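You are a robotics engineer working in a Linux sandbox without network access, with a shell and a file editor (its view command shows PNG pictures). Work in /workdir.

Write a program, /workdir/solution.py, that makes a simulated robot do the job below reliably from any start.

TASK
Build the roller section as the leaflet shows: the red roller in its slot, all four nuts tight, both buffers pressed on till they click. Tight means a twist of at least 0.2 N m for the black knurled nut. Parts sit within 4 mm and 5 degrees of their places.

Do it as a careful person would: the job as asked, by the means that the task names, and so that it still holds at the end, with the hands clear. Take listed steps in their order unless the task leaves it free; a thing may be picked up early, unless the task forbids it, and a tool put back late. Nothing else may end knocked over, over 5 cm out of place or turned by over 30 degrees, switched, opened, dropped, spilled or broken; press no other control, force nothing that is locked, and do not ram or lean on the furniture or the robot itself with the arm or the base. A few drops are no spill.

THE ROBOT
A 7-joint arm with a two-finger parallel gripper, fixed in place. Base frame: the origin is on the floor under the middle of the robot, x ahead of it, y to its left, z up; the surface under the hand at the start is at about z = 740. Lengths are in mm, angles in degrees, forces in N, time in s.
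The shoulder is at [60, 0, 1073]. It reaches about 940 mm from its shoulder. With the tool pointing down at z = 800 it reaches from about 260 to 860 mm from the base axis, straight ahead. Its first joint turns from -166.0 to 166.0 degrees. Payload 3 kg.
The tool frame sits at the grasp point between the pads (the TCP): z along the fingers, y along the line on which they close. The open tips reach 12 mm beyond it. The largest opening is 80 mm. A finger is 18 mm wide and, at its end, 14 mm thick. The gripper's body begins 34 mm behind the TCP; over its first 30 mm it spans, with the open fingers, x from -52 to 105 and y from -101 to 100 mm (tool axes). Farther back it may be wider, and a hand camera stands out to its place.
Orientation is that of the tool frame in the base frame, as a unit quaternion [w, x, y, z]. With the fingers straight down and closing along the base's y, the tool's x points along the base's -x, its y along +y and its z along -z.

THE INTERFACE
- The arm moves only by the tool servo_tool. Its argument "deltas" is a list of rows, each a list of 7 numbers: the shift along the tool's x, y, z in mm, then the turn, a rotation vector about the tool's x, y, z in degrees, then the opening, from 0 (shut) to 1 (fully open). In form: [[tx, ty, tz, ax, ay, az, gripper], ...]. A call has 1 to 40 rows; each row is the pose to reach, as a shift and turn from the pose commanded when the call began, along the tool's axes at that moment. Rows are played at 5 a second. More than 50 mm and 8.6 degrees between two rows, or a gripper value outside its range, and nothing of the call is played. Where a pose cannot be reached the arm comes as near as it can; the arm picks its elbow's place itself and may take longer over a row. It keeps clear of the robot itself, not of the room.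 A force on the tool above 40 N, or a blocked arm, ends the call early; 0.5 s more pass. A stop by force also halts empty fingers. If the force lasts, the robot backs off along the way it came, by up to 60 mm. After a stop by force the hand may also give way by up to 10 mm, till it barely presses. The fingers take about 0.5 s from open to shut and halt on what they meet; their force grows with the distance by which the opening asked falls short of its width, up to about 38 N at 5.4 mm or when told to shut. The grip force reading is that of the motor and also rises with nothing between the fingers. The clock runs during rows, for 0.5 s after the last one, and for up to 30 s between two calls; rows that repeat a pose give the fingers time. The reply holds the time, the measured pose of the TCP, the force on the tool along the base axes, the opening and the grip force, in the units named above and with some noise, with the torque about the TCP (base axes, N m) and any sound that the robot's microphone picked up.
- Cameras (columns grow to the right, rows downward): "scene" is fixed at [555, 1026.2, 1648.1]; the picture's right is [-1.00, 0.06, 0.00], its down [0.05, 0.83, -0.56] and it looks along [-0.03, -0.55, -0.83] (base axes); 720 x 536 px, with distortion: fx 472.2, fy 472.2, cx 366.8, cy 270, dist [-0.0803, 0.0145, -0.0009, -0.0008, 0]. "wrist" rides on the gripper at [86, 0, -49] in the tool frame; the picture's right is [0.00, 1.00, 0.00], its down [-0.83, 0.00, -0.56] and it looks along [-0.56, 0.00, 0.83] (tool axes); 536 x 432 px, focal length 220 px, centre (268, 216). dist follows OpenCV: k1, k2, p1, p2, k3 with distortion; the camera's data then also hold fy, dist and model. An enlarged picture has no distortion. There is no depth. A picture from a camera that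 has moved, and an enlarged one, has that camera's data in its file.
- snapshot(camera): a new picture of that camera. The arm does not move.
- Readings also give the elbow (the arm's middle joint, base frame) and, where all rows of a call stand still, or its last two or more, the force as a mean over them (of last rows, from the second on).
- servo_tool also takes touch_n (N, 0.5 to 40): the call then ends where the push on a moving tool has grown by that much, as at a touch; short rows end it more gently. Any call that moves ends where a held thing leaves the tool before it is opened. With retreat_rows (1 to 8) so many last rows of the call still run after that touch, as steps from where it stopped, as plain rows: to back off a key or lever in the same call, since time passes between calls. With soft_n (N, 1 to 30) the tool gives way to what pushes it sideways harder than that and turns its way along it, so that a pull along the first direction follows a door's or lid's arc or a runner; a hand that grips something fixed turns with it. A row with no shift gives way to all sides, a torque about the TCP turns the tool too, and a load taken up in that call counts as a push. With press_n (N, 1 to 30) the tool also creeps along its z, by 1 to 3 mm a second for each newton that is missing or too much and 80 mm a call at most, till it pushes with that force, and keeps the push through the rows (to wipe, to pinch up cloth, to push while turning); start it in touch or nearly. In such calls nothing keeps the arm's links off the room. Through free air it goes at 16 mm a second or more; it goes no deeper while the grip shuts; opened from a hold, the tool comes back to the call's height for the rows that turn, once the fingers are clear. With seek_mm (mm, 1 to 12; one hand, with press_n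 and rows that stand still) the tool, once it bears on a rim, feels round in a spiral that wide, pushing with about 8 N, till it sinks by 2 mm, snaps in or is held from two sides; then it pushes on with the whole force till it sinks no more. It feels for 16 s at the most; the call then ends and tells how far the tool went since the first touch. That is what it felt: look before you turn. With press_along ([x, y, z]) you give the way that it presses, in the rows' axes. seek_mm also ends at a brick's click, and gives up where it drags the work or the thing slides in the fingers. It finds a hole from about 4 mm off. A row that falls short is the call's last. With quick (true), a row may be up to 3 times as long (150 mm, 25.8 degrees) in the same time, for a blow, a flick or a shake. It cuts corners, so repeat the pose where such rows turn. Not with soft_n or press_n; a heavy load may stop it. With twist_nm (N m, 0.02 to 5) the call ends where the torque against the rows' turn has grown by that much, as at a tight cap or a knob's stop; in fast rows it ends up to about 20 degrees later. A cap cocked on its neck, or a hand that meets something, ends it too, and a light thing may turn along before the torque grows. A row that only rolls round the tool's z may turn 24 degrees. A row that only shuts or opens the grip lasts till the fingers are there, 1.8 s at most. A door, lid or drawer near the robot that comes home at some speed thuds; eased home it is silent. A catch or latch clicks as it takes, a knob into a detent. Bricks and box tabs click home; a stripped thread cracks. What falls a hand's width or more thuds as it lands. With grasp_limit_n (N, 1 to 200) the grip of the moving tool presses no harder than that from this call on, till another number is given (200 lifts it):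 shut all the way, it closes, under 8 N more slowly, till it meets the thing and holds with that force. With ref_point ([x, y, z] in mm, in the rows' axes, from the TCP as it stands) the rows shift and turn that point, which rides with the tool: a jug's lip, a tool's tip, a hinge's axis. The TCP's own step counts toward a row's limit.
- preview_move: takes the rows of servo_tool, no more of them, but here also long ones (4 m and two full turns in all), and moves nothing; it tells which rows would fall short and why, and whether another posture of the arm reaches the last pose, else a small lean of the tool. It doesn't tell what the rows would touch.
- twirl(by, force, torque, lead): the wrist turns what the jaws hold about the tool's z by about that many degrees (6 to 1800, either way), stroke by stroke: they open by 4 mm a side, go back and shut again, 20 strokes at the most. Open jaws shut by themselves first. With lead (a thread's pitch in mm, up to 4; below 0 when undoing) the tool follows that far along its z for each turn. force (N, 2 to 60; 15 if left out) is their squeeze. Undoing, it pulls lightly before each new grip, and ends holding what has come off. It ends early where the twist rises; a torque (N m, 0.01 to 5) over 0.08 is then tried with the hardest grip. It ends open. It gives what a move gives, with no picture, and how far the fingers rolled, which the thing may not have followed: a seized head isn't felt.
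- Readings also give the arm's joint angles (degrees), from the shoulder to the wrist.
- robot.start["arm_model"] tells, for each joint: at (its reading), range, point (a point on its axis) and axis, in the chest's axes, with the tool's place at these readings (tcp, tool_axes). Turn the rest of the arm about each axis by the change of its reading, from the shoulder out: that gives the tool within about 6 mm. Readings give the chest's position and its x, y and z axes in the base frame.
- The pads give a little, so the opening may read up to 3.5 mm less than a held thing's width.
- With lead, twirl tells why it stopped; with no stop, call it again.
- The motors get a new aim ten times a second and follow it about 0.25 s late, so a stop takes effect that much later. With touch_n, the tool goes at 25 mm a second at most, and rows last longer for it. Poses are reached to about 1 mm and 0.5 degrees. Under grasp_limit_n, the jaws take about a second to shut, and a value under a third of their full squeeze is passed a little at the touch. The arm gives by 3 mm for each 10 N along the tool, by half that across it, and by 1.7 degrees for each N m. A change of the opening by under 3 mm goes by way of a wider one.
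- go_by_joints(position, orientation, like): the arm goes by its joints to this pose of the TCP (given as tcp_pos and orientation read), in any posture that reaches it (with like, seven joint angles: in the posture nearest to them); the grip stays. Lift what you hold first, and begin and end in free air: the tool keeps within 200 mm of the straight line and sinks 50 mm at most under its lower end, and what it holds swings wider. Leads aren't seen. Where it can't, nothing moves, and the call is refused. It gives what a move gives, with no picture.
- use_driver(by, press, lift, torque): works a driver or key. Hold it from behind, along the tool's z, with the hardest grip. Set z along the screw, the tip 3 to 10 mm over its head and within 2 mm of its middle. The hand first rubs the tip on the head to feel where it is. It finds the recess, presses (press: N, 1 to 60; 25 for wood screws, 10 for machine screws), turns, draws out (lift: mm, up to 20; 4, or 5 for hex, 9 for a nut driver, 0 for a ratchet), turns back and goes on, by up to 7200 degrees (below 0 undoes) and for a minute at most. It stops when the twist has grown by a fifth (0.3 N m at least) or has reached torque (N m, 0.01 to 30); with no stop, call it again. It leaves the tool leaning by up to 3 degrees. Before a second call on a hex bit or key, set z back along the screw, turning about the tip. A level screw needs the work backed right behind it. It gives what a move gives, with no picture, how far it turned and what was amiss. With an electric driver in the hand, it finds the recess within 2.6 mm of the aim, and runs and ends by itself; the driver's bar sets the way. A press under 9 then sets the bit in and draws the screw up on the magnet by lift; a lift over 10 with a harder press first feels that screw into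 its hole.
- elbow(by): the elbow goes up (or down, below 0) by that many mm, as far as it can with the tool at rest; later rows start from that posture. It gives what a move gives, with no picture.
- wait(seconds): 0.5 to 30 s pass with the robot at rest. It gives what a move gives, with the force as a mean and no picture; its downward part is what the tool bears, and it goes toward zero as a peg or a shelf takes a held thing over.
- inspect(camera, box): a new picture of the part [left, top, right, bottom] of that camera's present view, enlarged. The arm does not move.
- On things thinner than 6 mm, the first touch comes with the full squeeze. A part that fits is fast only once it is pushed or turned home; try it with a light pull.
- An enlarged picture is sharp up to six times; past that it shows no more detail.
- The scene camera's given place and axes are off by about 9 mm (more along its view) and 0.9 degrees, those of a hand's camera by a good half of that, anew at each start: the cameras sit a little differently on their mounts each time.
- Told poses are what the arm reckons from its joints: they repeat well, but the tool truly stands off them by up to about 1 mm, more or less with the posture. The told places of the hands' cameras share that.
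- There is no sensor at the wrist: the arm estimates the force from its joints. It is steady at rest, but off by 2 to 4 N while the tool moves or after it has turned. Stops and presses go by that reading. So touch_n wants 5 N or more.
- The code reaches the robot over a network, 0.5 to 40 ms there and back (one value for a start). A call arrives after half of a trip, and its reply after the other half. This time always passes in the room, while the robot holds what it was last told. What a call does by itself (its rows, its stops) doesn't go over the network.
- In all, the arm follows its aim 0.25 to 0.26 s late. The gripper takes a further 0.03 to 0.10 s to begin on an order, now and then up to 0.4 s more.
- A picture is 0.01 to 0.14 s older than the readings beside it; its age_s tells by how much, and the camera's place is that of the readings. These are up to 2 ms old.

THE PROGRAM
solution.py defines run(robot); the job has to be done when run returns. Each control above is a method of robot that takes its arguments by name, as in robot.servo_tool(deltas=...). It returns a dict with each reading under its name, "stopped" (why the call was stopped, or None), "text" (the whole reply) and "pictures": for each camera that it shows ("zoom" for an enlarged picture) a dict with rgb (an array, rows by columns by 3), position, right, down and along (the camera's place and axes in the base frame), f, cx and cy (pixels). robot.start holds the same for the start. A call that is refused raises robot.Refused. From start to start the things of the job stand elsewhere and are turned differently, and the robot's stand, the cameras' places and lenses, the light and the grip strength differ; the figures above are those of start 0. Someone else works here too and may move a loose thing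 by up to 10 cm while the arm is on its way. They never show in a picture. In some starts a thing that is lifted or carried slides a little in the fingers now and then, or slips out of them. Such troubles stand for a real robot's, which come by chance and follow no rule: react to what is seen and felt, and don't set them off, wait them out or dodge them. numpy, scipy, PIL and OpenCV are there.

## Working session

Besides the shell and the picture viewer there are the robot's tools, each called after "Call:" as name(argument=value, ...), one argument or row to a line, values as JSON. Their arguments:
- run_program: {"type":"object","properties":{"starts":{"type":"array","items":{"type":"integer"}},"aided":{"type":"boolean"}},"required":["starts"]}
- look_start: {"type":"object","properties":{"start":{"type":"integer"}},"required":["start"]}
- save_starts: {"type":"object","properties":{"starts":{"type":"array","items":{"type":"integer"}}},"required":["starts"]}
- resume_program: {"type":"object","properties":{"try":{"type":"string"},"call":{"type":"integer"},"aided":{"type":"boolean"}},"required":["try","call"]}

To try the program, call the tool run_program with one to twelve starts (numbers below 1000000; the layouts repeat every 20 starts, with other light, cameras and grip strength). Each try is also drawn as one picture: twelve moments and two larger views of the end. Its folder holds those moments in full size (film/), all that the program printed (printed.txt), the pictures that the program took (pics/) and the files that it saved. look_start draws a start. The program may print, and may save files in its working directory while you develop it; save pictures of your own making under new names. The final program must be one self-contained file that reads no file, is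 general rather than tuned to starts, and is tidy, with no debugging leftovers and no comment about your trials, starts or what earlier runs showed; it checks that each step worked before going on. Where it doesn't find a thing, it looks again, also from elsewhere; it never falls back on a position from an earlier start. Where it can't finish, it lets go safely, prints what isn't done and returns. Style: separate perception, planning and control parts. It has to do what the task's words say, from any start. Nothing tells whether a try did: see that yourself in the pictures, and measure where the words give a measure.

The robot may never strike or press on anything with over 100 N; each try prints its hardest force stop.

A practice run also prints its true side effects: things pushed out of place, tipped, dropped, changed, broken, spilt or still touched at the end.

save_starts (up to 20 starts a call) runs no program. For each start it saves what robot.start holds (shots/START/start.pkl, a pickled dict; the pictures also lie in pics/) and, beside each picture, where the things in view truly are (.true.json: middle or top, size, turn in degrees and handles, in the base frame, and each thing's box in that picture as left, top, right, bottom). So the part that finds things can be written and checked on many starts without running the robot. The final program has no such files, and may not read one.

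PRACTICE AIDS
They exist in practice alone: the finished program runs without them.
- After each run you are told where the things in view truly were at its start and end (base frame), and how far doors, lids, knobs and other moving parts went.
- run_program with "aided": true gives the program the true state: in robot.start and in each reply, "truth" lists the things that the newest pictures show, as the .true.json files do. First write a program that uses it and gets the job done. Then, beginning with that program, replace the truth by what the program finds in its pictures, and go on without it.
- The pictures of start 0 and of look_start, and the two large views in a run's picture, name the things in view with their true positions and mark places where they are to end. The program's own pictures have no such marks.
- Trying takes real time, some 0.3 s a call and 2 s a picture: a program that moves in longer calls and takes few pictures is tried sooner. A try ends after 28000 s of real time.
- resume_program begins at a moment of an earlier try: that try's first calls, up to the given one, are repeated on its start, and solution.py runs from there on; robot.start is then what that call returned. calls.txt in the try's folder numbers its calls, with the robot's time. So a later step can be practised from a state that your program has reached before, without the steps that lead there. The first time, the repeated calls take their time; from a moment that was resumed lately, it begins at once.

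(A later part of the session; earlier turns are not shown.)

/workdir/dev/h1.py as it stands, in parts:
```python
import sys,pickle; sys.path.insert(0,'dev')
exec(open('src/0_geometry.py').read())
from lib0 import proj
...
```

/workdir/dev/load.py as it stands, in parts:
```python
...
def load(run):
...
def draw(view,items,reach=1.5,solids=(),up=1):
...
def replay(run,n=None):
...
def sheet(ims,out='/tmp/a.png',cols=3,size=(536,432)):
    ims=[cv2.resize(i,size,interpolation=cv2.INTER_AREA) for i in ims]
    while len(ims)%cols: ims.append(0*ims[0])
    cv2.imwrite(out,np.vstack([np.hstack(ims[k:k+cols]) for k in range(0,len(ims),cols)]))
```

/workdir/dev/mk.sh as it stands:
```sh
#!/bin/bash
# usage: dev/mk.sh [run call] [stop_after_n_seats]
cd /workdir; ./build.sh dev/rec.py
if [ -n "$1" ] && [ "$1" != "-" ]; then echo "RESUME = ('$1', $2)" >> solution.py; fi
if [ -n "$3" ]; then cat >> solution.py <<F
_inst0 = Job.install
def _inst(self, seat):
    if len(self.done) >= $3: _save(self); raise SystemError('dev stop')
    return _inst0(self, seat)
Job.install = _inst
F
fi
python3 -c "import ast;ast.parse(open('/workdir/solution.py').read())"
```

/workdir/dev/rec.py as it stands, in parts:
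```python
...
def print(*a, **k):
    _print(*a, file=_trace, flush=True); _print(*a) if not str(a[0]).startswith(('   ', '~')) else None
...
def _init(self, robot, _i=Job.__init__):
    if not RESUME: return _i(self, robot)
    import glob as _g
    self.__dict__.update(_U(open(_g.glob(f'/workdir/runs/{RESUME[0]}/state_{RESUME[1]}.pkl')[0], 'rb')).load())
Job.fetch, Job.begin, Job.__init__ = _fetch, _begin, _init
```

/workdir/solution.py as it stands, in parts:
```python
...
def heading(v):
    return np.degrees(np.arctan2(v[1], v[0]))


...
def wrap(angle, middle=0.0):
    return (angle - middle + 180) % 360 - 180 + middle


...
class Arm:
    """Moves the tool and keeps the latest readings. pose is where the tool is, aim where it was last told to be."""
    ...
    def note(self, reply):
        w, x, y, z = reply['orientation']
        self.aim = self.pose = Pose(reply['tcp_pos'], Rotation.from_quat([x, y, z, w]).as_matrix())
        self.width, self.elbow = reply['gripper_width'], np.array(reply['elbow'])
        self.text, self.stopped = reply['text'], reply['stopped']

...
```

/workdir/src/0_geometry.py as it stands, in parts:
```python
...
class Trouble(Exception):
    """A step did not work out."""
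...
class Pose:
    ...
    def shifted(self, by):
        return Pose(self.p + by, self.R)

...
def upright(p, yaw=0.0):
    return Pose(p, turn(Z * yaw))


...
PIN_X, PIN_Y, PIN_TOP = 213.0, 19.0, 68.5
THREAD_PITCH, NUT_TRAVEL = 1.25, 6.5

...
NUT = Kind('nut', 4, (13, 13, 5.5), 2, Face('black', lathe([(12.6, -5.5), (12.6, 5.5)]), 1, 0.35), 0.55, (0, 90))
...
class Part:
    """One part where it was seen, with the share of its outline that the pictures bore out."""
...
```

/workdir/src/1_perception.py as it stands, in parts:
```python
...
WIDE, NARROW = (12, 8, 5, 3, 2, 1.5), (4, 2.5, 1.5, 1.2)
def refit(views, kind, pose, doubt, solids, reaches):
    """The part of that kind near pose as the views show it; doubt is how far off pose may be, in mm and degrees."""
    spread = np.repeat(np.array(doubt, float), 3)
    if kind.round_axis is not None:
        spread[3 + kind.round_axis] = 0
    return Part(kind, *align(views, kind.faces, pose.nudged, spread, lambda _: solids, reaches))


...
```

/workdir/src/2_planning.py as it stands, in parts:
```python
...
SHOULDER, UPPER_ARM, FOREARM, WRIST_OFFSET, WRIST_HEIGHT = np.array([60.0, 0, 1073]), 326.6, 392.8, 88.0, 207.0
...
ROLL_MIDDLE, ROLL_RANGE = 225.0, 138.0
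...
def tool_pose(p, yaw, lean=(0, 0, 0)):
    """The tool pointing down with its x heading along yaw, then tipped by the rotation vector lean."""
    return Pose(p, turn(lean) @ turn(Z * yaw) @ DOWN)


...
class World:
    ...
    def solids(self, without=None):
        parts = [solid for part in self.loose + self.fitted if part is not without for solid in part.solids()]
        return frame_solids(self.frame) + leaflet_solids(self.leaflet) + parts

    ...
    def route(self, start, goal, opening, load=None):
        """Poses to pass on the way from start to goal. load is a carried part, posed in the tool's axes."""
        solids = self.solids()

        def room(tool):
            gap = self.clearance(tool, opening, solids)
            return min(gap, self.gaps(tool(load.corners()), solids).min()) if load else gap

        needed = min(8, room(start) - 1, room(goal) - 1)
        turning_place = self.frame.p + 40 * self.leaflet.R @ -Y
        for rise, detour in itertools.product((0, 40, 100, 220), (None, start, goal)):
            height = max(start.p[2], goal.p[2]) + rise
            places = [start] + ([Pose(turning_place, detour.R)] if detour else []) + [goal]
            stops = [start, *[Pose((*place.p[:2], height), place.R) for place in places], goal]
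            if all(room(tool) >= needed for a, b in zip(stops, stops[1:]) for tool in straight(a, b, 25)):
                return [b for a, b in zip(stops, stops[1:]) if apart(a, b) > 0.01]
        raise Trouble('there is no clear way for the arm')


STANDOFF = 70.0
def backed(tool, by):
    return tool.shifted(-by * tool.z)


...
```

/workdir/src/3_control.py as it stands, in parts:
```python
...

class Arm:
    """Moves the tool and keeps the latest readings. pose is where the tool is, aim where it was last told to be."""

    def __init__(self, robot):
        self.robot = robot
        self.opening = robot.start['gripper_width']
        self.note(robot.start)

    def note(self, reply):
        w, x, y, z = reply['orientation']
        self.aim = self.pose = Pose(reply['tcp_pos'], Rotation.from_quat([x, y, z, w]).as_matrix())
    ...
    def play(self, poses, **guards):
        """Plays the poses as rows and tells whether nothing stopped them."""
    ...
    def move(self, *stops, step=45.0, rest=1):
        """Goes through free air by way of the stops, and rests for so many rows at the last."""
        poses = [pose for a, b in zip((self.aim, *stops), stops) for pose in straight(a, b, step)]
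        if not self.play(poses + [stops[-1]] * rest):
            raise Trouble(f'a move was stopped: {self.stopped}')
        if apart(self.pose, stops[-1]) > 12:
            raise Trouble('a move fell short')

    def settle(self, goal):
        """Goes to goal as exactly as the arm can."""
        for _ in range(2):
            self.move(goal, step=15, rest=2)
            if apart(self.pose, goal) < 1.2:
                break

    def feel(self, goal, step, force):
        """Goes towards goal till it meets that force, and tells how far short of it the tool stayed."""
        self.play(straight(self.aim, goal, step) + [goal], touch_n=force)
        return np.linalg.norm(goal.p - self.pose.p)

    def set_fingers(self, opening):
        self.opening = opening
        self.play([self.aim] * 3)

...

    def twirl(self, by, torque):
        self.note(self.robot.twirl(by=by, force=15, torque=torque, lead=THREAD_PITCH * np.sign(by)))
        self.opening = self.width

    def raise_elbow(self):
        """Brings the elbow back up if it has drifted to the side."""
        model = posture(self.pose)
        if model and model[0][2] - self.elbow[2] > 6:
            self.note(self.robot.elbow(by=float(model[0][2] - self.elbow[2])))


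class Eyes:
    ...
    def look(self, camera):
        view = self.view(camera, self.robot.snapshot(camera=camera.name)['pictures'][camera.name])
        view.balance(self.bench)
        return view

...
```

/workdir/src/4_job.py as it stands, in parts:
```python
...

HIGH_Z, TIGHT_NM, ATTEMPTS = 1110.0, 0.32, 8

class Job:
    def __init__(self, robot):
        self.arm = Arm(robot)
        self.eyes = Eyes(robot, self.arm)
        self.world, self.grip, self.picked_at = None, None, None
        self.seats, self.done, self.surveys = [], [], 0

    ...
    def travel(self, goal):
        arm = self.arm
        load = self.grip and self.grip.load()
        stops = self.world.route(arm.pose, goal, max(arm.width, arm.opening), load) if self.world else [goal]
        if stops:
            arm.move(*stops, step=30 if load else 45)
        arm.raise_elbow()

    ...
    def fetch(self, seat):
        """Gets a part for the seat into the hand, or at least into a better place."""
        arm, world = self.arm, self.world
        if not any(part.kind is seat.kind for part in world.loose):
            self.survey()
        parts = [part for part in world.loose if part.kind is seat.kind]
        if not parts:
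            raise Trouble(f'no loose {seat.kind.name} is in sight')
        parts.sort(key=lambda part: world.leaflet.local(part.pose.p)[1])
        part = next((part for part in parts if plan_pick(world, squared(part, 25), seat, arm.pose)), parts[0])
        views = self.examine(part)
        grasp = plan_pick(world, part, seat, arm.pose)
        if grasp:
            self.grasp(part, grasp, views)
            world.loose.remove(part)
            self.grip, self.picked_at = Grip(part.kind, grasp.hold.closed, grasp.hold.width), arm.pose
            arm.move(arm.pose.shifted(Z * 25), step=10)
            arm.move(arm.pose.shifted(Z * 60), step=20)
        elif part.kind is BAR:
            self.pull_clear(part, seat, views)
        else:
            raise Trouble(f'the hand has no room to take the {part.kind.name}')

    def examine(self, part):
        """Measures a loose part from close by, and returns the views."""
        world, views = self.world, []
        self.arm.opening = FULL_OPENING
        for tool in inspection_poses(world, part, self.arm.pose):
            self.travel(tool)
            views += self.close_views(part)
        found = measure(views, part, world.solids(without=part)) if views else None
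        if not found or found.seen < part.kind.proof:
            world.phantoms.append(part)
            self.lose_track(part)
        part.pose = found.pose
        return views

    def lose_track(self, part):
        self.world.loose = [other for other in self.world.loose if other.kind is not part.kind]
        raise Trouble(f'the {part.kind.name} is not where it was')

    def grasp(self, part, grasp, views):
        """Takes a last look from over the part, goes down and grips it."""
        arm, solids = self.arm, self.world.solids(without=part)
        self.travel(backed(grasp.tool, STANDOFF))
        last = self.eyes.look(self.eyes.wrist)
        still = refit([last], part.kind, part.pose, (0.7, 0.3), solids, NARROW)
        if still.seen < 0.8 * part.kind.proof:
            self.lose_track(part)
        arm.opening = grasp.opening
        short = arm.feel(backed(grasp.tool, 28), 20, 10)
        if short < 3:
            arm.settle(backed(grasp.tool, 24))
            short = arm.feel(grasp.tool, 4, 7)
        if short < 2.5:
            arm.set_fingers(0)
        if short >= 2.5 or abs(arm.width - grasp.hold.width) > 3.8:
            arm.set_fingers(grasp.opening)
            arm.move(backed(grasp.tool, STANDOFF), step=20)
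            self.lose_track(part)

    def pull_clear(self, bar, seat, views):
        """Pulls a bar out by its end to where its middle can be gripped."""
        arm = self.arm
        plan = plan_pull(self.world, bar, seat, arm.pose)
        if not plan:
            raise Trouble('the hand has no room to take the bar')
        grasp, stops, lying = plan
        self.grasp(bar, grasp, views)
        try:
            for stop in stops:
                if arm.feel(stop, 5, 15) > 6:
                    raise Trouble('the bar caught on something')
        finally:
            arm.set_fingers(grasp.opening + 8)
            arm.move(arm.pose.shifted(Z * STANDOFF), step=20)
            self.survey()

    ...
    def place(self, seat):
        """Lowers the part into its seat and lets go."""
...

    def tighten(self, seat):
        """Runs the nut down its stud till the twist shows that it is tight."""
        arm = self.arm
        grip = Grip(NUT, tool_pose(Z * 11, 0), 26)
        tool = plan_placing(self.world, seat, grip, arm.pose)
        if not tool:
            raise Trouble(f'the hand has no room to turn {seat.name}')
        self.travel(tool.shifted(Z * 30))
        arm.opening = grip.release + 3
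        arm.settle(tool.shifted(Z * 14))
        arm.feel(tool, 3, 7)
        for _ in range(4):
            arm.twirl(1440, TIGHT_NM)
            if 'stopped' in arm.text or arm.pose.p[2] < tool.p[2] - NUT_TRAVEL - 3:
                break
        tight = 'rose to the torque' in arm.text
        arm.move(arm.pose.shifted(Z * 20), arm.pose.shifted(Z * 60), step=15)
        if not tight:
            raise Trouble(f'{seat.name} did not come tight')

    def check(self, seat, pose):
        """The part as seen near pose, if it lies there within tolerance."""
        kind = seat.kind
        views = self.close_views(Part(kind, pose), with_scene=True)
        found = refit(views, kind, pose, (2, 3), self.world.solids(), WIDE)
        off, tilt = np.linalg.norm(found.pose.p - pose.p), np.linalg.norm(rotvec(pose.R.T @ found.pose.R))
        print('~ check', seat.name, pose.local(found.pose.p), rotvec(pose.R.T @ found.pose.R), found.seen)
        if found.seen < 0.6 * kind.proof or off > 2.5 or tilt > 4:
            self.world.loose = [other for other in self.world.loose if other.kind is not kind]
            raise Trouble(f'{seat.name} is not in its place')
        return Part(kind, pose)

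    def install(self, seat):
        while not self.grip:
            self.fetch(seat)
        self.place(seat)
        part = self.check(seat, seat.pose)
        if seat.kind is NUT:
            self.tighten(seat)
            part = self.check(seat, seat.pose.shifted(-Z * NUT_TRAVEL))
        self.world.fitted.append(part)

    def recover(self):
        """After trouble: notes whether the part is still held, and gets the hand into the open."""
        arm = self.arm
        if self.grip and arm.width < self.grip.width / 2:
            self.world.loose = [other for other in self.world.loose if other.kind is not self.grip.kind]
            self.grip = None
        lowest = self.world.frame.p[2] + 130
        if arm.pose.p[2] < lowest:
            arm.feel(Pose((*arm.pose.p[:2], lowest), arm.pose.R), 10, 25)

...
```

Call:
resume_program(
  try="012_start1",
  call=317,
)

```text
start 1: the program ran to its end; ended at 748 s after 63 calls; force stops 0; side effects: none; picture: runs/013_start1/film.png
truly, at the start (base frame, mm): grey drum roller middle [555.0, -428.0, 770.0], turned 90.0 degrees; grey drum roller middle [555.0, -292.0, 770.0], turned 90.0 degrees; grey drum roller middle [705.0, -464.0, 770.0], turned 90.0 degrees; red brake roller middle [555.0, -360.0, 770.0], turned 90.0 degrees; grey drum roller middle [705.0, -396.0, 770.0], turned 90.0 degrees; blue keeper bar middle [591.0, 23.0, 758.0], turned 87.0 degrees; blue keeper bar middle [535.0, 29.0, 758.0], turned 88.0 degrees; black knurled nut middle [754.0, 217.0, 753.0], turned 85.0 degrees; black knurled nut middle [729.0, 274.0, 753.0], turned 95.0 degrees; yellow end buffer middle [758.0, 325.0, 768.0], turned 81.0 degrees; black knurled nut middle [702.0, 206.0, 753.0],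 turned 91.0 degrees; black knurled nut middle [685.0, 260.0, 753.0], turned 90.0 degrees; yellow end buffer middle [692.0, 330.0, 768.0], turned 83.0 degrees; leaflet middle [392.0, -70.0, 873.0], turned 89.0 degrees
truly, at the end (base frame, mm): grey drum roller middle [705.0, 43.0, 782.0], turned 90.0 degrees; grey drum roller middle [705.0, -85.0, 782.0], turned 90.0 degrees; grey drum roller middle [705.0, -213.0, 782.0], turned 90.0 degrees; red brake roller middle [705.0, -21.0, 782.0], turned 90.0 degrees; grey drum roller middle [705.0, -149.0, 782.0], turned 90.0 degrees; blue keeper bar middle [750.0, -85.0, 790.0], turned 90.0 degrees; blue keeper bar middle [659.0, -85.0, 791.0], turned 90.0 degrees; black knurled nut middle [750.0, -271.0, 800.0], turned 66.0 degrees; black knurled nut middle [750.0, 101.0, 800.0], turned 71.0 degrees; yellow end buffer middle [758.0, 325.0, 768.0], turned 81.0 degrees; black knurled nut middle [702.0, 206.0, 753.0], turned 91.0 degrees; black knurled nut middle [685.0, 260.0, 753.0], turned 90.0 degrees; yellow end buffer middle [692.0, 330.0, 768.0], turned 83.0 degrees; leaflet middle [392.0, -70.0, 873.0], turned 89.0 degrees
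```

```bash
cd /workdir; cut -c1-170 runs/013_start1/trace.txt
```

```text
close 639.2 [749.9, 101.3, 819.0] [-1.3, 3.1, 1.5] [-0.44, 0.0, -0.09] 25.5 25.8 26.6 -131.3 None
turn  641.4 [749.4, 101.3, 818.4] [0.1, -6.1, -2.8] [0.91, -0.1, -0.3] 25.2 26.5 -3.9 19.2 None
open  642.7 [750.4, 100.7, 818.4] [2.6, -8.2, -3.5] [1.03, -0.16, -0.17] 32.3 0.0 -3.9 19.2 None
back  645.0 [750.2, 101.1, 818.1] [0.5, -0.2, -0.2] [0.06, -0.07, 0.13] 32.3 0.0 27.1 -131.7 None
0 168.03027003686907
close 646.4 [750.4, 101.2, 818.1] [1.9, 0.9, 0.0] [0.02, -0.07, 0.14] 25.2 26.1 26.9 -131.2 None
turn  648.5 [749.1, 101.4, 817.4] [-3.6, -5.5, -0.1] [0.69, -0.1, -0.64] 25.2 25.8 -3.7 19.8 None
open  650.2 [749.1, 101.4, 817.4] [1.7, -6.4, -1.2] [0.86, -0.09, -0.63] 32.0 0.0 -3.7 20.1 None
back  652.6 [749.9, 101.4, 817.3] [-0.4, 0.5, -0.2] [0.0, 0.1, 0.06] 32.0 0.1 27.3 -131.5 None
1 168.3711583489183
close 653.9 [750.3, 101.2, 817.6] [-0.6, 0.3, -0.2] [-0.05, 0.06, 0.05] 25.5 25.7 27.3 -131.5 None
turn  656.0 [749.4, 101.4, 817.0] [-0.6, -6.5, -0.8] [0.95, -0.23, -0.39] 25.5 25.7 -3.3 19.4 None
open  657.1 [750.2, 100.9, 817.6] [1.7, -8.0, -0.7] [0.87, -0.26, -0.41] 32.3 0.0 -3.2 19.0 None
back  659.5 [750.2, 100.7, 816.6] [0.9, -0.4, -0.4] [0.03, 0.08, -0.17] 32.3 0.1 27.7 -132.2 None
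2 168.37373436541571
close 660.8 [750.2, 101.2, 816.6] [1.9, 1.2, -0.1] [0.02, 0.08, -0.17] 25.5 25.9 27.7 -132.1 None
turn  662.9 [749.1, 101.6, 816.0] [-0.4, -5.9, -2.1] [0.82, -0.28, -0.3] 25.5 26.2 -3.3 19.4 None
open  664.1 [749.7, 100.4, 817.1] [1.7, -7.5, -2.3] [0.86, -0.28, -0.4] 32.3 0.1 -3.1 18.9 None
back  666.4 [750.0, 100.7, 816.2] [-0.9, 0.2, 0.6] [0.09, -0.21, 0.09] 32.3 0.1 27.8 -132.7 None
3 168.61806443449302
close 668.1 [750.1, 101.1, 816.3] [-0.1, 1.5, 0.8] [0.05, -0.23, 0.15] 25.2 25.7 27.8 -132.6 None
turn  670.3 [749.0, 101.4, 815.8] [0.2, -6.7, -1.9] [0.96, 0.03, -0.36] 25.2 25.4 -2.9 18.7 None
open  671.6 [749.7, 100.6, 815.7] [2.8, -7.6, -2.5] [0.93, 0.04, -0.45] 32.0 0.0 -2.7 18.3 None
back  673.9 [749.8, 100.9, 816.0] [0.1, -0.9, 0.0] [0.09, 0.11, -0.1] 32.0 0.0 28.1 -133.0 None
4 168.63247380777233
close 675.2 [750.1, 101.4, 815.6] [0.8, -0.2, 0.2] [0.18, 0.01, -0.06] 25.5 26.3 28.0 -132.5 None
turn  677.4 [749.3, 101.3, 815.1] [-0.9, -5.6, -1.8] [0.71, -0.03, -0.32] 25.5 26.1 -2.8 18.5 None
open  678.7 [750.4, 101.3, 815.5] [2.1, -7.3, -2.5] [0.78, 0.01, -0.36] 31.6 0.1 -2.7 18.1 None
back  681.0 [750.7, 101.0, 814.8] [-0.5, 1.2, -0.3] [-0.21, 0.05, 0.02] 31.6 0.0 28.1 -133.1 None
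5 168.2751950465693
close 682.4 [750.7, 101.1, 814.9] [-0.5, 1.1, -0.4] [-0.19, 0.06, -0.01] 25.2 25.5 28.1 -133.1 None
turn  684.5 [748.9, 101.5, 814.4] [-0.3, -8.8, -1.3] [1.01, 0.04, -0.28] 25.2 25.1 -2.4 17.9 None
open  686.2 [748.9, 101.5, 814.4] [4.0, -8.5, -1.5] [0.99, 0.02, -0.33] 32.3 0.1 -2.4 17.9 None
back  688.6 [750.4, 101.1, 814.5] [0.1, -0.1, -0.1] [-0.05, 0.05, -0.02] 32.3 0.0 28.2 -133.4 None
6 168.53864091240223
close 689.9 [750.5, 101.3, 814.5] [0.4, 0.3, 0.2] [0.0, 0.08, 0.01] 25.2 26.3 28.2 -133.4 None
turn  692.0 [749.2, 101.5, 814.0] [0.0, -6.0, -1.3] [0.75, -0.03, -0.29] 25.2 26.0 -2.4 17.7 None
open  693.4 [750.2, 100.8, 814.2] [2.3, -7.4, -2.0] [0.91, -0.23, -0.32] 32.0 0.0 -2.3 17.2 None
back  695.7 [749.7, 100.9, 814.0] [1.7, -0.1, -0.2] [0.07, 0.12, 0.13] 32.0 0.0 28.3 -133.7 None
7 168.52129409289591
close 697.0 [749.7, 101.3, 813.8] [2.1, 1.4, 0.0] [0.06, 0.11, 0.11] 25.5 26.1 28.3 -133.6 None
turn  699.1 [749.5, 101.2, 813.3] [-1.3, -5.8, -1.7] [0.87, -0.36, -0.38] 25.5 25.9 -2.3 17.2 None
open  700.5 [749.8, 100.9, 813.5] [1.5, -7.1, -1.8] [0.84, -0.3, -0.42] 31.6 0.0 -2.1 16.8 None
back  702.8 [750.2, 101.1, 813.5] [-0.9, 0.4, 0.0] [0.0, -0.08, 0.08] 31.6 0.1 28.6 -134.6 None
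8 168.649656089779
close 704.1 [750.3, 101.1, 813.5] [0.5, 1.6, 0.0] [-0.19, -0.02, 0.01] 25.2 25.8 28.6 -134.6 None
turn  706.3 [749.1, 101.6, 812.6] [-1.0, -6.8, -0.6] [0.74, -0.19, -0.56] 25.2 26.3 -2.1 16.6 None
open  707.4 [749.9, 100.7, 812.7] [1.3, -7.7, -1.5] [0.63, -0.21, -0.49] 32.0 0.0 -2.0 16.1 None
back  709.7 [749.9, 100.8, 812.0] [0.5, -0.1, -0.1] [-0.02, -0.05, 0.11] 32.0 0.2 28.8 -135.5 None
9 168.6517014479174
close 711.0 [750.2, 101.1, 812.0] [1.6, 1.6, -0.2] [-0.04, -0.03, 0.06] 25.5 26.2 28.7 -134.9 None
turn  713.2 [749.2, 101.3, 811.3] [-1.7, -5.9, -1.7] [0.78, -0.32, -0.42] 25.2 25.4 -2.0 15.9 None
open  714.5 [750.0, 100.7, 812.5] [0.9, -7.3, -2.0] [0.78, -0.22, -0.48] 32.3 0.1 -2.0 15.7 None
back  716.8 [750.1, 101.5, 811.7] [-0.6, -1.3, 1.0] [0.03, 0.0, -0.03] 32.3 0.1 28.7 -135.0 None
10 168.09864609892543
close 718.2 [750.1, 101.2, 811.8] [-0.5, -1.8, 0.8] [0.04, -0.01, -0.05] 25.5 26.1 28.6 -135.0 None
turn  720.3 [749.0, 101.4, 811.2] [-2.0, -6.0, -1.4] [0.81, -0.3, -0.37] 25.5 25.7 -2.1 16.0 None
open  722.0 [749.0, 101.3, 811.2] [1.9, -6.2, -1.4] [0.77, -0.28, -0.29] 32.6 0.1 -2.0 16.2 None
back  724.4 [750.1, 101.3, 811.5] [-0.3, 0.6, 0.2] [0.0, -0.02, -0.03] 32.6 0.1 28.6 -135.3 None
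11 168.43632890535918
close 725.7 [750.1, 101.3, 811.4] [-0.4, 0.4, 0.2] [0.01, -0.02, 0.02] 25.2 25.7 28.6 -135.3 None
turn  727.8 [750.3, 101.4, 811.1] [1.2, -5.4, -1.7] [0.65, -0.06, -0.23] 25.5 26.2 -1.7 15.0 None
open  729.1 [750.5, 101.1, 811.3] [2.4, -7.2, -2.0] [0.56, -0.08, -0.41] 32.6 0.0 -1.7 15.0 None
back  731.5 [750.7, 101.0, 810.9] [0.4, -0.2, -1.1] [-0.12, 0.06, -0.12] 32.6 0.0 28.9 -135.9 None
12 167.9845155748888
close 732.8 [750.7, 101.2, 811.1] [0.7, -0.2, -0.5] [0.02, 0.01, -0.1] 25.2 26.5 28.8 -135.4 None
turn  735.7 [750.0, 101.3, 810.3] [0.6, -5.4, -1.7] [0.68, -0.08, 0.08] 25.2 26.0 -1.8 14.8 None
open  736.9 [750.0, 101.3, 810.3] [2.0, -5.8, -1.8] [0.68, -0.07, -0.24] 32.3 0.1 -1.9 15.3 None
back  739.2 [750.1, 101.0, 809.8] [-1.3, 1.2, 0.4] [0.01, -0.12, 0.15] 32.3 0.0 28.6 -134.8 None
13 167.41899491932776
close 740.5 [750.2, 101.2, 809.8] [-1.3, 2.0, 0.6] [-0.26, -0.09, 0.17] 25.5 25.6 28.6 -134.7 None
turn  743.9 [750.3, 101.2, 810.1] [2.7, -7.4, -2.3] [0.87, 0.01, -0.29] 25.2 25.8 -1.9 15.5 None
open  745.2 [750.3, 101.1, 810.1] [2.6, -7.7, -2.0] [0.8, -0.01, -0.35] 32.0 0.0 -1.9 15.7 None
back  747.5 [750.3, 100.4, 809.0] [1.6, -0.4, -0.2] [0.0, 0.09, -0.01] 32.0 0.2 28.6 -134.7 None
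14 167.7522460712417
up 748.4 [749.7, 101.1, 839.1] [0.7, -1.8, -1.0] [0.09, 0.09, -0.09] 32.0 0.0 29.8 -135.2 None
```

```bash
cd /workdir; sed -n '360,368p' runs/013_start1/calls.txt; cat src/[0-3]*.py > solution.py; cat >> solution.py <<'E'
def run(robot):
    arm=Arm(robot); out=open('trace.txt','w')
    def srv(tag,rows,**k):
        r=robot.servo_tool(deltas=rows,**k); arm.note(r)
        print(tag,r['clock'],'%.1f'%heading(arm.pose.x),r['tcp_pos'][2],r['moment'][2],r['gripper_width'],r['gripper_force'],r['joint angles'][6],r['stopped'] or '',file=out,flush=True); return r
    o=32/80
    for k in range(6):
        srv('close',[[0,0,0,0,0,0,0]]*3)
        for j in range(8 if k>1 else 1): srv('  turn ',[[0,0,0,0,0,8,0]]*2 if k>1 else [[0,0,0,0,0,16*i,0] for i in range(1,5)])
        srv('open ',[[0,0,0,0,0,0,o]]*3)
        srv('back ',[[0,0,0,0,0,-16*j,o] for j in range(1,5)]+[[0,0,.1,0,0,-64,o]])
    for k in range(4):
        srv('close',[[0,0,0,0,0,0,0]]*3); q0=arm.pose
        srv('  guard',[[0,0,0,0,0,4*j,0] for j in range(1,17)],twist_nm=(0.3,0.4,0.5,0.6)[k])
        srv('  rest',[[0,0,0,0,0,0,0]]*3)
        srv('open ',[[0,0,0,0,0,0,o]]*3)
        went=wrap(heading(q0.x)-heading(arm.pose.x))
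        srv('back ',[[0,0,0,0,0,-went*j/4,o] for j in range(1,5)])
    srv('up',[[0,0,-30,0,0,0,o]]*2)
E
```

```text
360 711.0 s servo_tool
361 713.2 s servo_tool
362 714.5 s servo_tool
363 716.8 s servo_tool
364 718.2 s servo_tool
365 720.3 s servo_tool
366 722.0 s servo_tool
367 724.4 s servo_tool
368 725.7 s servo_tool
```

Call:
resume_program(
  try="013_start1",
  call=363,
)

```text
start 1: the program ran to its end; ended at 812 s after 73 calls; force stops 0; side effects: none; picture: runs/014_start1/film.png
truly, at the start (base frame, mm): grey drum roller middle [555.0, -428.0, 770.0], turned 90.0 degrees; grey drum roller middle [555.0, -292.0, 770.0], turned 90.0 degrees; grey drum roller middle [705.0, -464.0, 770.0], turned 90.0 degrees; red brake roller middle [555.0, -360.0, 770.0], turned 90.0 degrees; grey drum roller middle [705.0, -396.0, 770.0], turned 90.0 degrees; blue keeper bar middle [591.0, 23.0, 758.0], turned 87.0 degrees; blue keeper bar middle [535.0, 29.0, 758.0], turned 88.0 degrees; black knurled nut middle [754.0, 217.0, 753.0], turned 85.0 degrees; black knurled nut middle [729.0, 274.0, 753.0], turned 95.0 degrees; yellow end buffer middle [758.0, 325.0, 768.0], turned 81.0 degrees; black knurled nut middle [702.0, 206.0, 753.0], turned 91.0 degrees; black knurled nut middle [685.0, 260.0, 753.0], turned 90.0 degrees; yellow end buffer middle [692.0, 330.0, 768.0], turned 83.0 degrees; leaflet middle [392.0, -70.0, 873.0], turned 89.0 degrees
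truly, at the end (base frame, mm): grey drum roller middle [705.0, 43.0, 782.0], turned 90.0 degrees; grey drum roller middle [705.0, -85.0, 782.0], turned 90.0 degrees; grey drum roller middle [705.0, -213.0, 782.0], turned 90.0 degrees; red brake roller middle [705.0, -21.0, 782.0], turned 90.0 degrees; grey drum roller middle [705.0, -149.0, 782.0], turned 90.0 degrees; blue keeper bar middle [750.0, -85.0, 790.0], turned 90.0 degrees; blue keeper bar middle [659.0, -85.0, 791.0], turned 90.0 degrees; black knurled nut middle [750.0, -271.0, 800.0], turned 66.0 degrees; black knurled nut middle [750.0, 101.0, 800.0], turned 75.0 degrees; yellow end buffer middle [758.0, 325.0, 768.0], turned 81.0 degrees; black knurled nut middle [702.0, 206.0, 753.0], turned 91.0 degrees; black knurled nut middle [685.0, 260.0, 753.0], turned 90.0 degrees; yellow end buffer middle [692.0, 330.0, 768.0], turned 83.0 degrees; leaflet middle [392.0, -70.0, 873.0], turned 89.0 degrees
```

```bash
cd /workdir; cut -c1-170 runs/014_start1/trace.txt
```

```text
close 718.1 -20.3 811.6 -0.06 25.5 25.8 -135.0 
  turn  719.5 -84.3 811.5 -0.17 25.5 26.3 -77.2 
open  720.8 -84.3 811.5 -0.13 31.6 0.0 -77.2 
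back  722.3 -20.3 811.9 -0.07 31.6 0.1 -135.2 
close 723.7 -20.3 812.0 -0.05 25.5 26.3 -135.2 
  turn  725.0 -84.4 811.7 -0.13 25.5 25.8 -77.4 
open  726.3 -84.3 811.7 -0.17 31.6 0.0 -77.5 
back  727.9 -20.1 811.1 -0.15 31.6 0.0 -135.1 
close 729.2 -20.1 811.3 -0.12 25.5 26.0 -135.1 
  turn  730.1 -28.2 811.3 -0.13 25.5 26.5 -127.8 
  turn  731.0 -36.4 811.3 -0.05 25.5 26.6 -120.4 
  turn  732.0 -44.5 811.2 -0.23 25.5 25.7 -113.1 
  turn  733.6 -52.1 811.2 -0.18 25.5 25.8 -106.2 
  turn  734.6 -60.4 811.2 -0.15 25.5 25.9 -98.8 
  turn  735.5 -68.1 811.1 -0.14 25.5 25.9 -91.8 
  turn  736.4 -76.4 811.1 -0.18 25.5 25.8 -84.5 
  turn  737.4 -84.4 811.1 -0.21 25.5 26.1 -77.2 
open  739.5 -84.4 811.8 -0.12 31.6 0.1 -77.2 
back  741.0 -20.4 811.2 -0.04 31.6 0.1 -134.9 
close 742.3 -20.5 811.3 -0.06 25.2 26.1 -134.9 
  turn  743.2 -28.2 811.3 0.08 25.2 25.9 -127.9 
  turn  744.2 -36.4 811.3 -0.03 25.2 26.5 -120.5 
  turn  745.1 -44.3 811.2 -0.08 25.2 26.2 -113.4 
  turn  746.0 -52.5 811.2 -0.03 25.2 25.9 -105.9 
  turn  747.0 -60.3 811.2 -0.11 25.2 26.2 -99.0 
  turn  747.9 -68.5 811.1 -0.12 25.2 26.2 -91.8 
  turn  748.8 -76.0 811.1 -0.3 25.2 25.6 -84.9 
  turn  749.7 -84.3 811.1 -0.21 25.2 26.1 -77.5 
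open  751.1 -84.3 811.7 -0.22 32.3 0.0 -77.5 
back  752.6 -20.1 812.0 -0.16 32.3 0.0 -135.4 
close 753.9 -20.1 812.0 -0.24 24.8 26.0 -135.4 
  turn  754.9 -28.4 812.0 -0.21 24.8 26.4 -128.0 
  turn  755.8 -36.2 812.0 -0.26 24.8 25.9 -121.0 
  turn  756.7 -44.2 812.0 -0.19 24.8 26.0 -113.8 
  turn  757.6 -52.5 812.0 -0.16 24.8 26.3 -106.2 
  turn  758.6 -60.2 812.0 -0.11 24.8 26.0 -99.2 
  turn  759.5 -68.1 811.6 -0.02 24.8 25.4 -92.1 
  turn  760.4 -76.2 811.6 -0.01 24.8 26.2 -84.8 
  turn  761.4 -83.8 811.6 0.19 24.8 25.8 -78.0 
open  762.5 -84.4 811.3 -0.1 32.0 0.0 -77.4 
back  764.0 -20.0 811.4 0.0 32.0 0.0 -135.3 
close 765.3 -20.0 811.3 0.19 25.2 25.6 -135.6 
  turn  766.3 -28.0 811.5 0.11 25.2 25.9 -128.3 
  turn  767.2 -35.9 811.7 0.2 25.2 26.6 -121.1 
  turn  768.1 -43.9 811.7 0.09 25.2 25.7 -113.9 
  turn  769.1 -52.3 811.7 -0.05 24.8 25.8 -106.5 
  turn  770.0 -59.7 811.7 0.18 24.8 26.3 -99.8 
  turn  770.9 -67.8 811.7 0.1 25.2 25.8 -92.5 
  turn  771.9 -76.2 811.8 -0.07 25.2 25.4 -85.0 
  turn  772.8 -84.0 811.8 -0.17 24.8 26.2 -77.9 
open  774.5 -84.1 811.8 -0.17 32.0 0.1 -77.8 
back  776.1 -20.2 811.3 -0.21 32.0 0.0 -135.4 
close 777.4 -20.3 811.2 -0.18 25.5 25.9 -135.3 
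  guard 778.6 -28.0 811.1 -0.01 25.2 25.8 -128.2 stopped in row 3: the torque grew by the amount asked; the commanded pose is now the measured one
  rest 779.7 -27.8 811.1 0.02 25.2 26.3 -128.4 
open  781.0 -27.3 811.1 0.08 32.0 0.0 -128.9 
back  782.4 -20.4 811.1 0.23 32.0 0.2 -135.1 
close 783.7 -20.4 811.1 0.1 25.5 26.1 -135.1 
  guard 785.4 -31.1 811.0 -0.16 25.2 26.4 -125.3 stopped in row 4: the torque grew by the amount asked; the commanded pose is now the measured one
  rest 786.5 -31.0 811.0 0.03 25.2 26.4 -125.5 
open  787.8 -30.9 811.0 -0.1 32.0 0.0 -125.5 
back  789.2 -20.5 811.2 -0.02 32.0 0.0 -134.9 
close 790.5 -20.6 811.4 -0.1 25.2 25.8 -134.9 
  guard 796.5 -84.5 811.7 -0.08 24.8 26.5 -77.6 
  rest 797.8 -84.6 811.7 -0.24 24.8 26.1 -77.4 
open  800.4 -84.8 811.7 -0.26 32.0 0.0 -77.3 
back  801.7 -20.1 811.6 -0.08 32.0 0.0 -135.3 
close 803.0 -20.3 810.6 -0.19 25.5 26.1 -135.2 
  guard 807.5 -84.2 810.6 -0.02 25.2 26.1 -77.6 
  rest 808.7 -84.4 810.6 -0.09 25.2 25.9 -77.4 
open  810.0 -84.4 810.6 -0.26 32.3 0.0 -77.6 
back  811.3 -19.9 810.9 -0.19 32.3 0.0 -135.3 
up 812.3 -20.4 841.2 -0.02 32.3 0.0 -135.6 
```

```bash
cd /workdir; grep -h "gripper_force" runs/00[2-8]*/printed.txt 2>/dev/null | head -3; python3 - <<'E'
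import pickle,glob
for f in sorted(glob.glob('/workdir/runs/*/log.pkl')):
    try: log=pickle.load(open(f,'rb'))
    except Exception as e: continue
    print(f,max([r.get('gripper_force',0) for *_,r in log if isinstance(r,dict)]))
E
ls runs/012_start1/pics | tail -24 | grep png; cd dev; python3 - <<'E'
from load import *
st,D,log=replay('012',330)
n=Part(NUT,upright((702.1,205.2,755)))
print(refit([D[70]],NUT,n.pose,(0.7,.3),[],NARROW).seen)
sheet([draw(D[i],[(n.pose,NUT.faces)],1.5) for i in (66,68,70)])
E
```

```text
gripper_force: 0.0
/workdir/runs/005_start1/log.pkl 0
/workdir/runs/009_start12/log.pkl 0.2
/workdir/runs/009_start13/log.pkl 0.2
/workdir/runs/009_start18/log.pkl 0.2
/workdir/runs/009_start19/log.pkl 0.1
/workdir/runs/010_start1/log.pkl 26.8
/workdir/runs/011_start1/log.pkl 26.7
/workdir/runs/012_start1/log.pkl 26.6
343_wrist.png
352_zoom.png
353_zoom.png
359_zoom.png
360_zoom.png
373_zoom.png
375_zoom.png
377_wrist.png
387_wrist.png
389_wrist.png
391_wrist.png
392_scene.png
1.0
```

View /tmp/a.png

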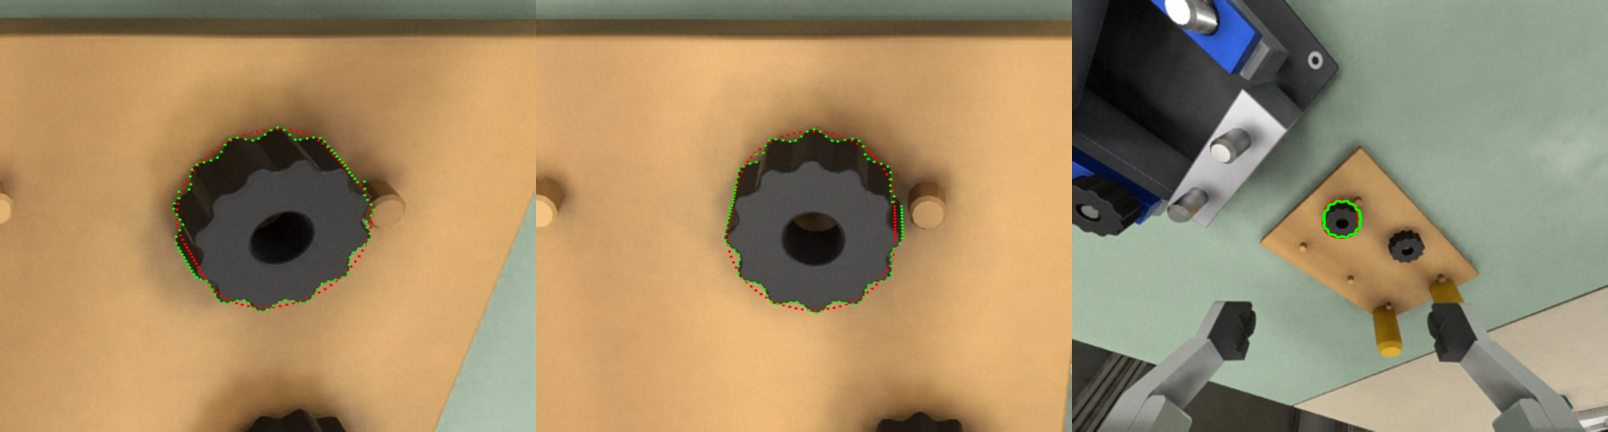

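```bash
cd /workdir; python3 - <<'E'
p='src/3_control.py'; s=open(p).read()
old=s[s.index("    def twirl(self"):s.index("    def raise_elbow")]
new='''    def wind(self, start, angle, step, twist, opening):
        """One clockwise stroke of the wrist: grips at start, turns till the twist has grown by so many N m,
        opens and turns back. Returns how far it turned, and whether the twist stopped it."""
        self.opening = 0
        self.play([start] * 3)
        free = self.play([start.turned(-Z * a) for a in np.arange(step, angle + 1, step)], twist_nm=twist)
        end, self.opening = self.aim, opening
        turned = wrap(heading(start.x) - heading(end.x), angle / 2)
        back = np.linspace(turned, 0, int(abs(turned) / ROLL_STEP) + 2)
        if not self.play([end] * 2 + [end.turned(Z * (turned - a)) for a in back[1:]]):
            raise Trouble(f'a move was stopped: {self.stopped}')
        return turned, not free

'''
s=s.replace(old,new).replace('''

class Arm:''','''
ROLL_STEP = 23.9


class Arm:''')
open(p,'w').write(s)

p='src/4_job.py'; s=open(p).read()
old=s[s.index("    def tighten(self"):s.index("    def check(self")]
new='''    def tighten(self, seat):
        """Runs the nut down its stud till the twist has stopped two strokes in a row, and then snugs it up."""
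        arm, opening = self.arm, 2 * NUT.half[0] + 6
        top = tool_pose(seat.pose.p + Z * 11, heading(seat.pose.p - SHOULDER) + ROLL_MIDDLE + 105)
        self.travel(top.shifted(Z * 30))
        arm.opening = opening
        arm.settle(top.shifted(Z * 14))
        if arm.feel(top, 3, 7) > 2.5:
            arm.move(top.shifted(Z * 60), step=15)
            raise Trouble(f'the fingers do not fit round {seat.name}')
        sunk, stops = 0.0, 0
        for _ in range(26):
            start = top.shifted(-Z * min(sunk + 0.3, NUT_TRAVEL))
            angle, step = (48, 4) if stops else (7 * ROLL_STEP, ROLL_STEP)
            turned, stopped = arm.wind(start, angle, step, TIGHT_NM, opening)
            sunk, stops = sunk + THREAD_PITCH * turned / 360, (stops + 1) * stopped
            if stops == 2:
                arm.wind(start, 32, 4, 2 * TIGHT_NM, opening)
                break
        arm.move(arm.aim.shifted(Z * 20), arm.aim.shifted(Z * 60), step=15)
        if stops < 2:
            raise Trouble(f'{seat.name} did not come tight')

'''
s=s.replace(old,new)
s=s.replace("1110.0, 0.32, 8","1110.0, 0.28, 8")
old=s[s.index("    def grasp(self"):s.index("    def pull_clear")]
new='''    def grasp(self, part, grasp):
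        """Goes down to the part, takes a last look and grips it."""
        arm = self.arm
        self.travel(backed(grasp.tool, STANDOFF))
        arm.opening = grasp.opening
        there = arm.feel(backed(grasp.tool, 24), 20, 10) < 3 and self.still_there(part) and arm.feel(grasp.tool, 4, 7) < 2.5
        if there:
            arm.set_fingers(0)
        if not there or abs(arm.width - grasp.hold.width) > 3.8:
            arm.set_fingers(grasp.opening)
            arm.move(backed(grasp.tool, STANDOFF), step=20)
            self.lose_track(part)

    def still_there(self, part):
        views, solids = [self.eyes.look(self.eyes.wrist)], self.world.solids(without=part)
        return refit(views, part.kind, part.pose, (0.7, 0.3), solids, NARROW).seen > 0.8 * part.kind.proof

'''
s=s.replace(old,new)
s=s.replace("views = self.examine(part)","self.examine(part)").replace("self.grasp(part, grasp, views)","self.grasp(part, grasp)").replace("self.pull_clear(part, seat, views)","self.pull_clear(part, seat)").replace("def pull_clear(self, bar, seat, views)","def pull_clear(self, bar, seat)").replace("self.grasp(bar, grasp, views)","self.grasp(bar, grasp)")
s=s.replace('''"""Measures a loose part from close by, and returns the views."""''','''"""Measures a loose part from close by."""''').replace("        part.pose = found.pose\n        return views\n","        part.pose, part.seen = found.pose, found.seen\n")
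old=s[s.index("    def install(self"):s.index("    def recover")]
new='''    def install(self, seat):
        """Fetches a part and puts it in; a nut that is already on its stud is only tightened."""
        if seat not in self.started:
            for _ in range(3):
                if not self.grip:
                    self.fetch(seat)
            if not self.grip:
                raise Trouble(f'the {seat.kind.name} could not be taken up')
            self.place(seat)
            self.check(seat, seat.pose)
        pose = seat.pose
        if seat.kind is NUT:
            self.started.append(seat)
            self.tighten(seat)
            pose = pose.shifted(-Z * NUT_TRAVEL)
            self.check(seat, pose)
        self.world.fitted.append(Part(seat.kind, pose, 1.0))

'''
s=s.replace(old,new).replace("self.seats, self.done, self.surveys = [], [], 0","self.seats, self.started, self.done, self.surveys = [], [], [], 0").replace("        return Part(kind, pose)\n","")
open(p,'w').write(s)

p='src/0_geometry.py'; s=open(p).read()
s=s.replace("THREAD_PITCH, NUT_TRAVEL = 1.25, 6.5","THREAD_PITCH, NUT_TRAVEL = 1.25, 7.5")
open(p,'w').write(s)
p='src/2_planning.py'; s=open(p).read()
s=s.replace('''        for rise, detour in itertools.product((0, 40, 100, 220), (None, start, goal)):
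            height = max(start.p[2], goal.p[2]) + rise
''','''        low, high = sorted((start.p[2], goal.p[2]))
        heights = (high, min(high, low + 100), high + 40, high + 100, high + 220)
        for height, detour in itertools.product(heights, (None, start, goal)):
''')
s=s.replace('''        parts = [solid for part in self.loose + self.fitted if part is not without for solid in part.solids()]
''','''        parts = [solid for part in self.loose + self.fitted if part is not without and part.seen > 0.72
                 for solid in part.solids()]
''')
open(p,'w').write(s)
E
sed -i "s/self.__dict__.update(_U/self.started = []; self.__dict__.update(_U/" dev/rec.py
sed -i "s/    self.started = \[\]; self.__dict__.update(\(.*\))$/    self.started = []; self.__dict__.update(\1)\n    for p in self.world.fitted: p.seen = 1.0/" dev/rec.py; tail -8 dev/rec.py
sed -i 's/p={r.get(.tcp_pos.)} F={r.get(.force.)}/p={r.get("tcp_pos")} F={r.get("force")} M={r.get("moment")[2]}/' dev/rec.py
dev/mk.sh 011_start1 260
```

```text
def _begin(self):
    if not RESUME: return _begin0(self)
def _init(self, robot, _i=Job.__init__):
    if not RESUME: return _i(self, robot)
    import glob as _g
    self.started = []; self.__dict__.update(_U(open(_g.glob(f'/workdir/runs/{RESUME[0]}/state_{RESUME[1]}.pkl')[0], 'rb')).load())
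    for p in self.world.fitted: p.seen = 1.0
Job.fetch, Job.begin, Job.__init__ = _fetch, _begin, _init
1534 solution.py
```

Call:
resume_program(
  try="011_start1",
  call=260,
)

```text
start 1: the program ran to its end; ended at 734 s after 216 calls; force stops 0; side effects: none; picture: runs/015_start1/film.png
truly, at the start (base frame, mm): grey drum roller middle [555.0, -428.0, 770.0], turned 90.0 degrees; grey drum roller middle [555.0, -292.0, 770.0], turned 90.0 degrees; grey drum roller middle [705.0, -464.0, 770.0], turned 90.0 degrees; red brake roller middle [555.0, -360.0, 770.0], turned 90.0 degrees; grey drum roller middle [705.0, -396.0, 770.0], turned 90.0 degrees; blue keeper bar middle [591.0, 23.0, 758.0], turned 87.0 degrees; blue keeper bar middle [535.0, 29.0, 758.0], turned 88.0 degrees; black knurled nut middle [754.0, 217.0, 753.0], turned 85.0 degrees; black knurled nut middle [729.0, 274.0, 753.0], turned 95.0 degrees; yellow end buffer middle [758.0, 325.0, 768.0], turned 81.0 degrees; black knurled nut middle [702.0, 206.0, 753.0], turned 91.0 degrees; black knurled nut middle [685.0, 260.0, 753.0], turned 90.0 degrees; yellow end buffer middle [692.0, 330.0, 768.0], turned 83.0 degrees; leaflet middle [392.0, -70.0, 873.0], turned 89.0 degrees
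truly, at the end (base frame, mm): grey drum roller middle [705.0, 43.0, 782.0], turned 90.0 degrees; grey drum roller middle [705.0, -85.0, 782.0], turned 90.0 degrees; grey drum roller middle [705.0, -213.0, 782.0], turned 90.0 degrees; red brake roller middle [705.0, -21.0, 782.0], turned 90.0 degrees; grey drum roller middle [705.0, -149.0, 782.0], turned 90.0 degrees; blue keeper bar middle [750.0, -85.0, 790.0], turned 90.0 degrees; blue keeper bar middle [659.0, -85.0, 791.0], turned 90.0 degrees; black knurled nut middle [750.0, -271.0, 800.0], turned 67.0 degrees; black knurled nut middle [750.0, 101.0, 800.0], turned 74.0 degrees; yellow end buffer middle [758.0, 325.0, 768.0], turned 81.0 degrees; black knurled nut middle [737.0, 234.0, 753.0], turned 90.0 degrees; black knurled nut middle [685.0, 260.0, 753.0], turned 90.0 degrees; yellow end buffer middle [692.0, 330.0, 768.0], turned 83.0 degrees; leaflet middle [392.0, -70.0, 873.0], turned 89.0 degrees
nut 1: nut 1 is not in its place
nut 3: the nut is not where it was
nut 3: there is no clear way for the arm
nut 3: there is no clear way for the arm
nut 3: there is no clear way for the arm
nut 3: there is no clear way for the arm
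nut 3: there is no clear way for the arm
nut 3: there is no clear way for the arm
nut 3: there is no clear way for the arm
Stopped: nut 3 could not be fitted
real time 231.3032796382904
```

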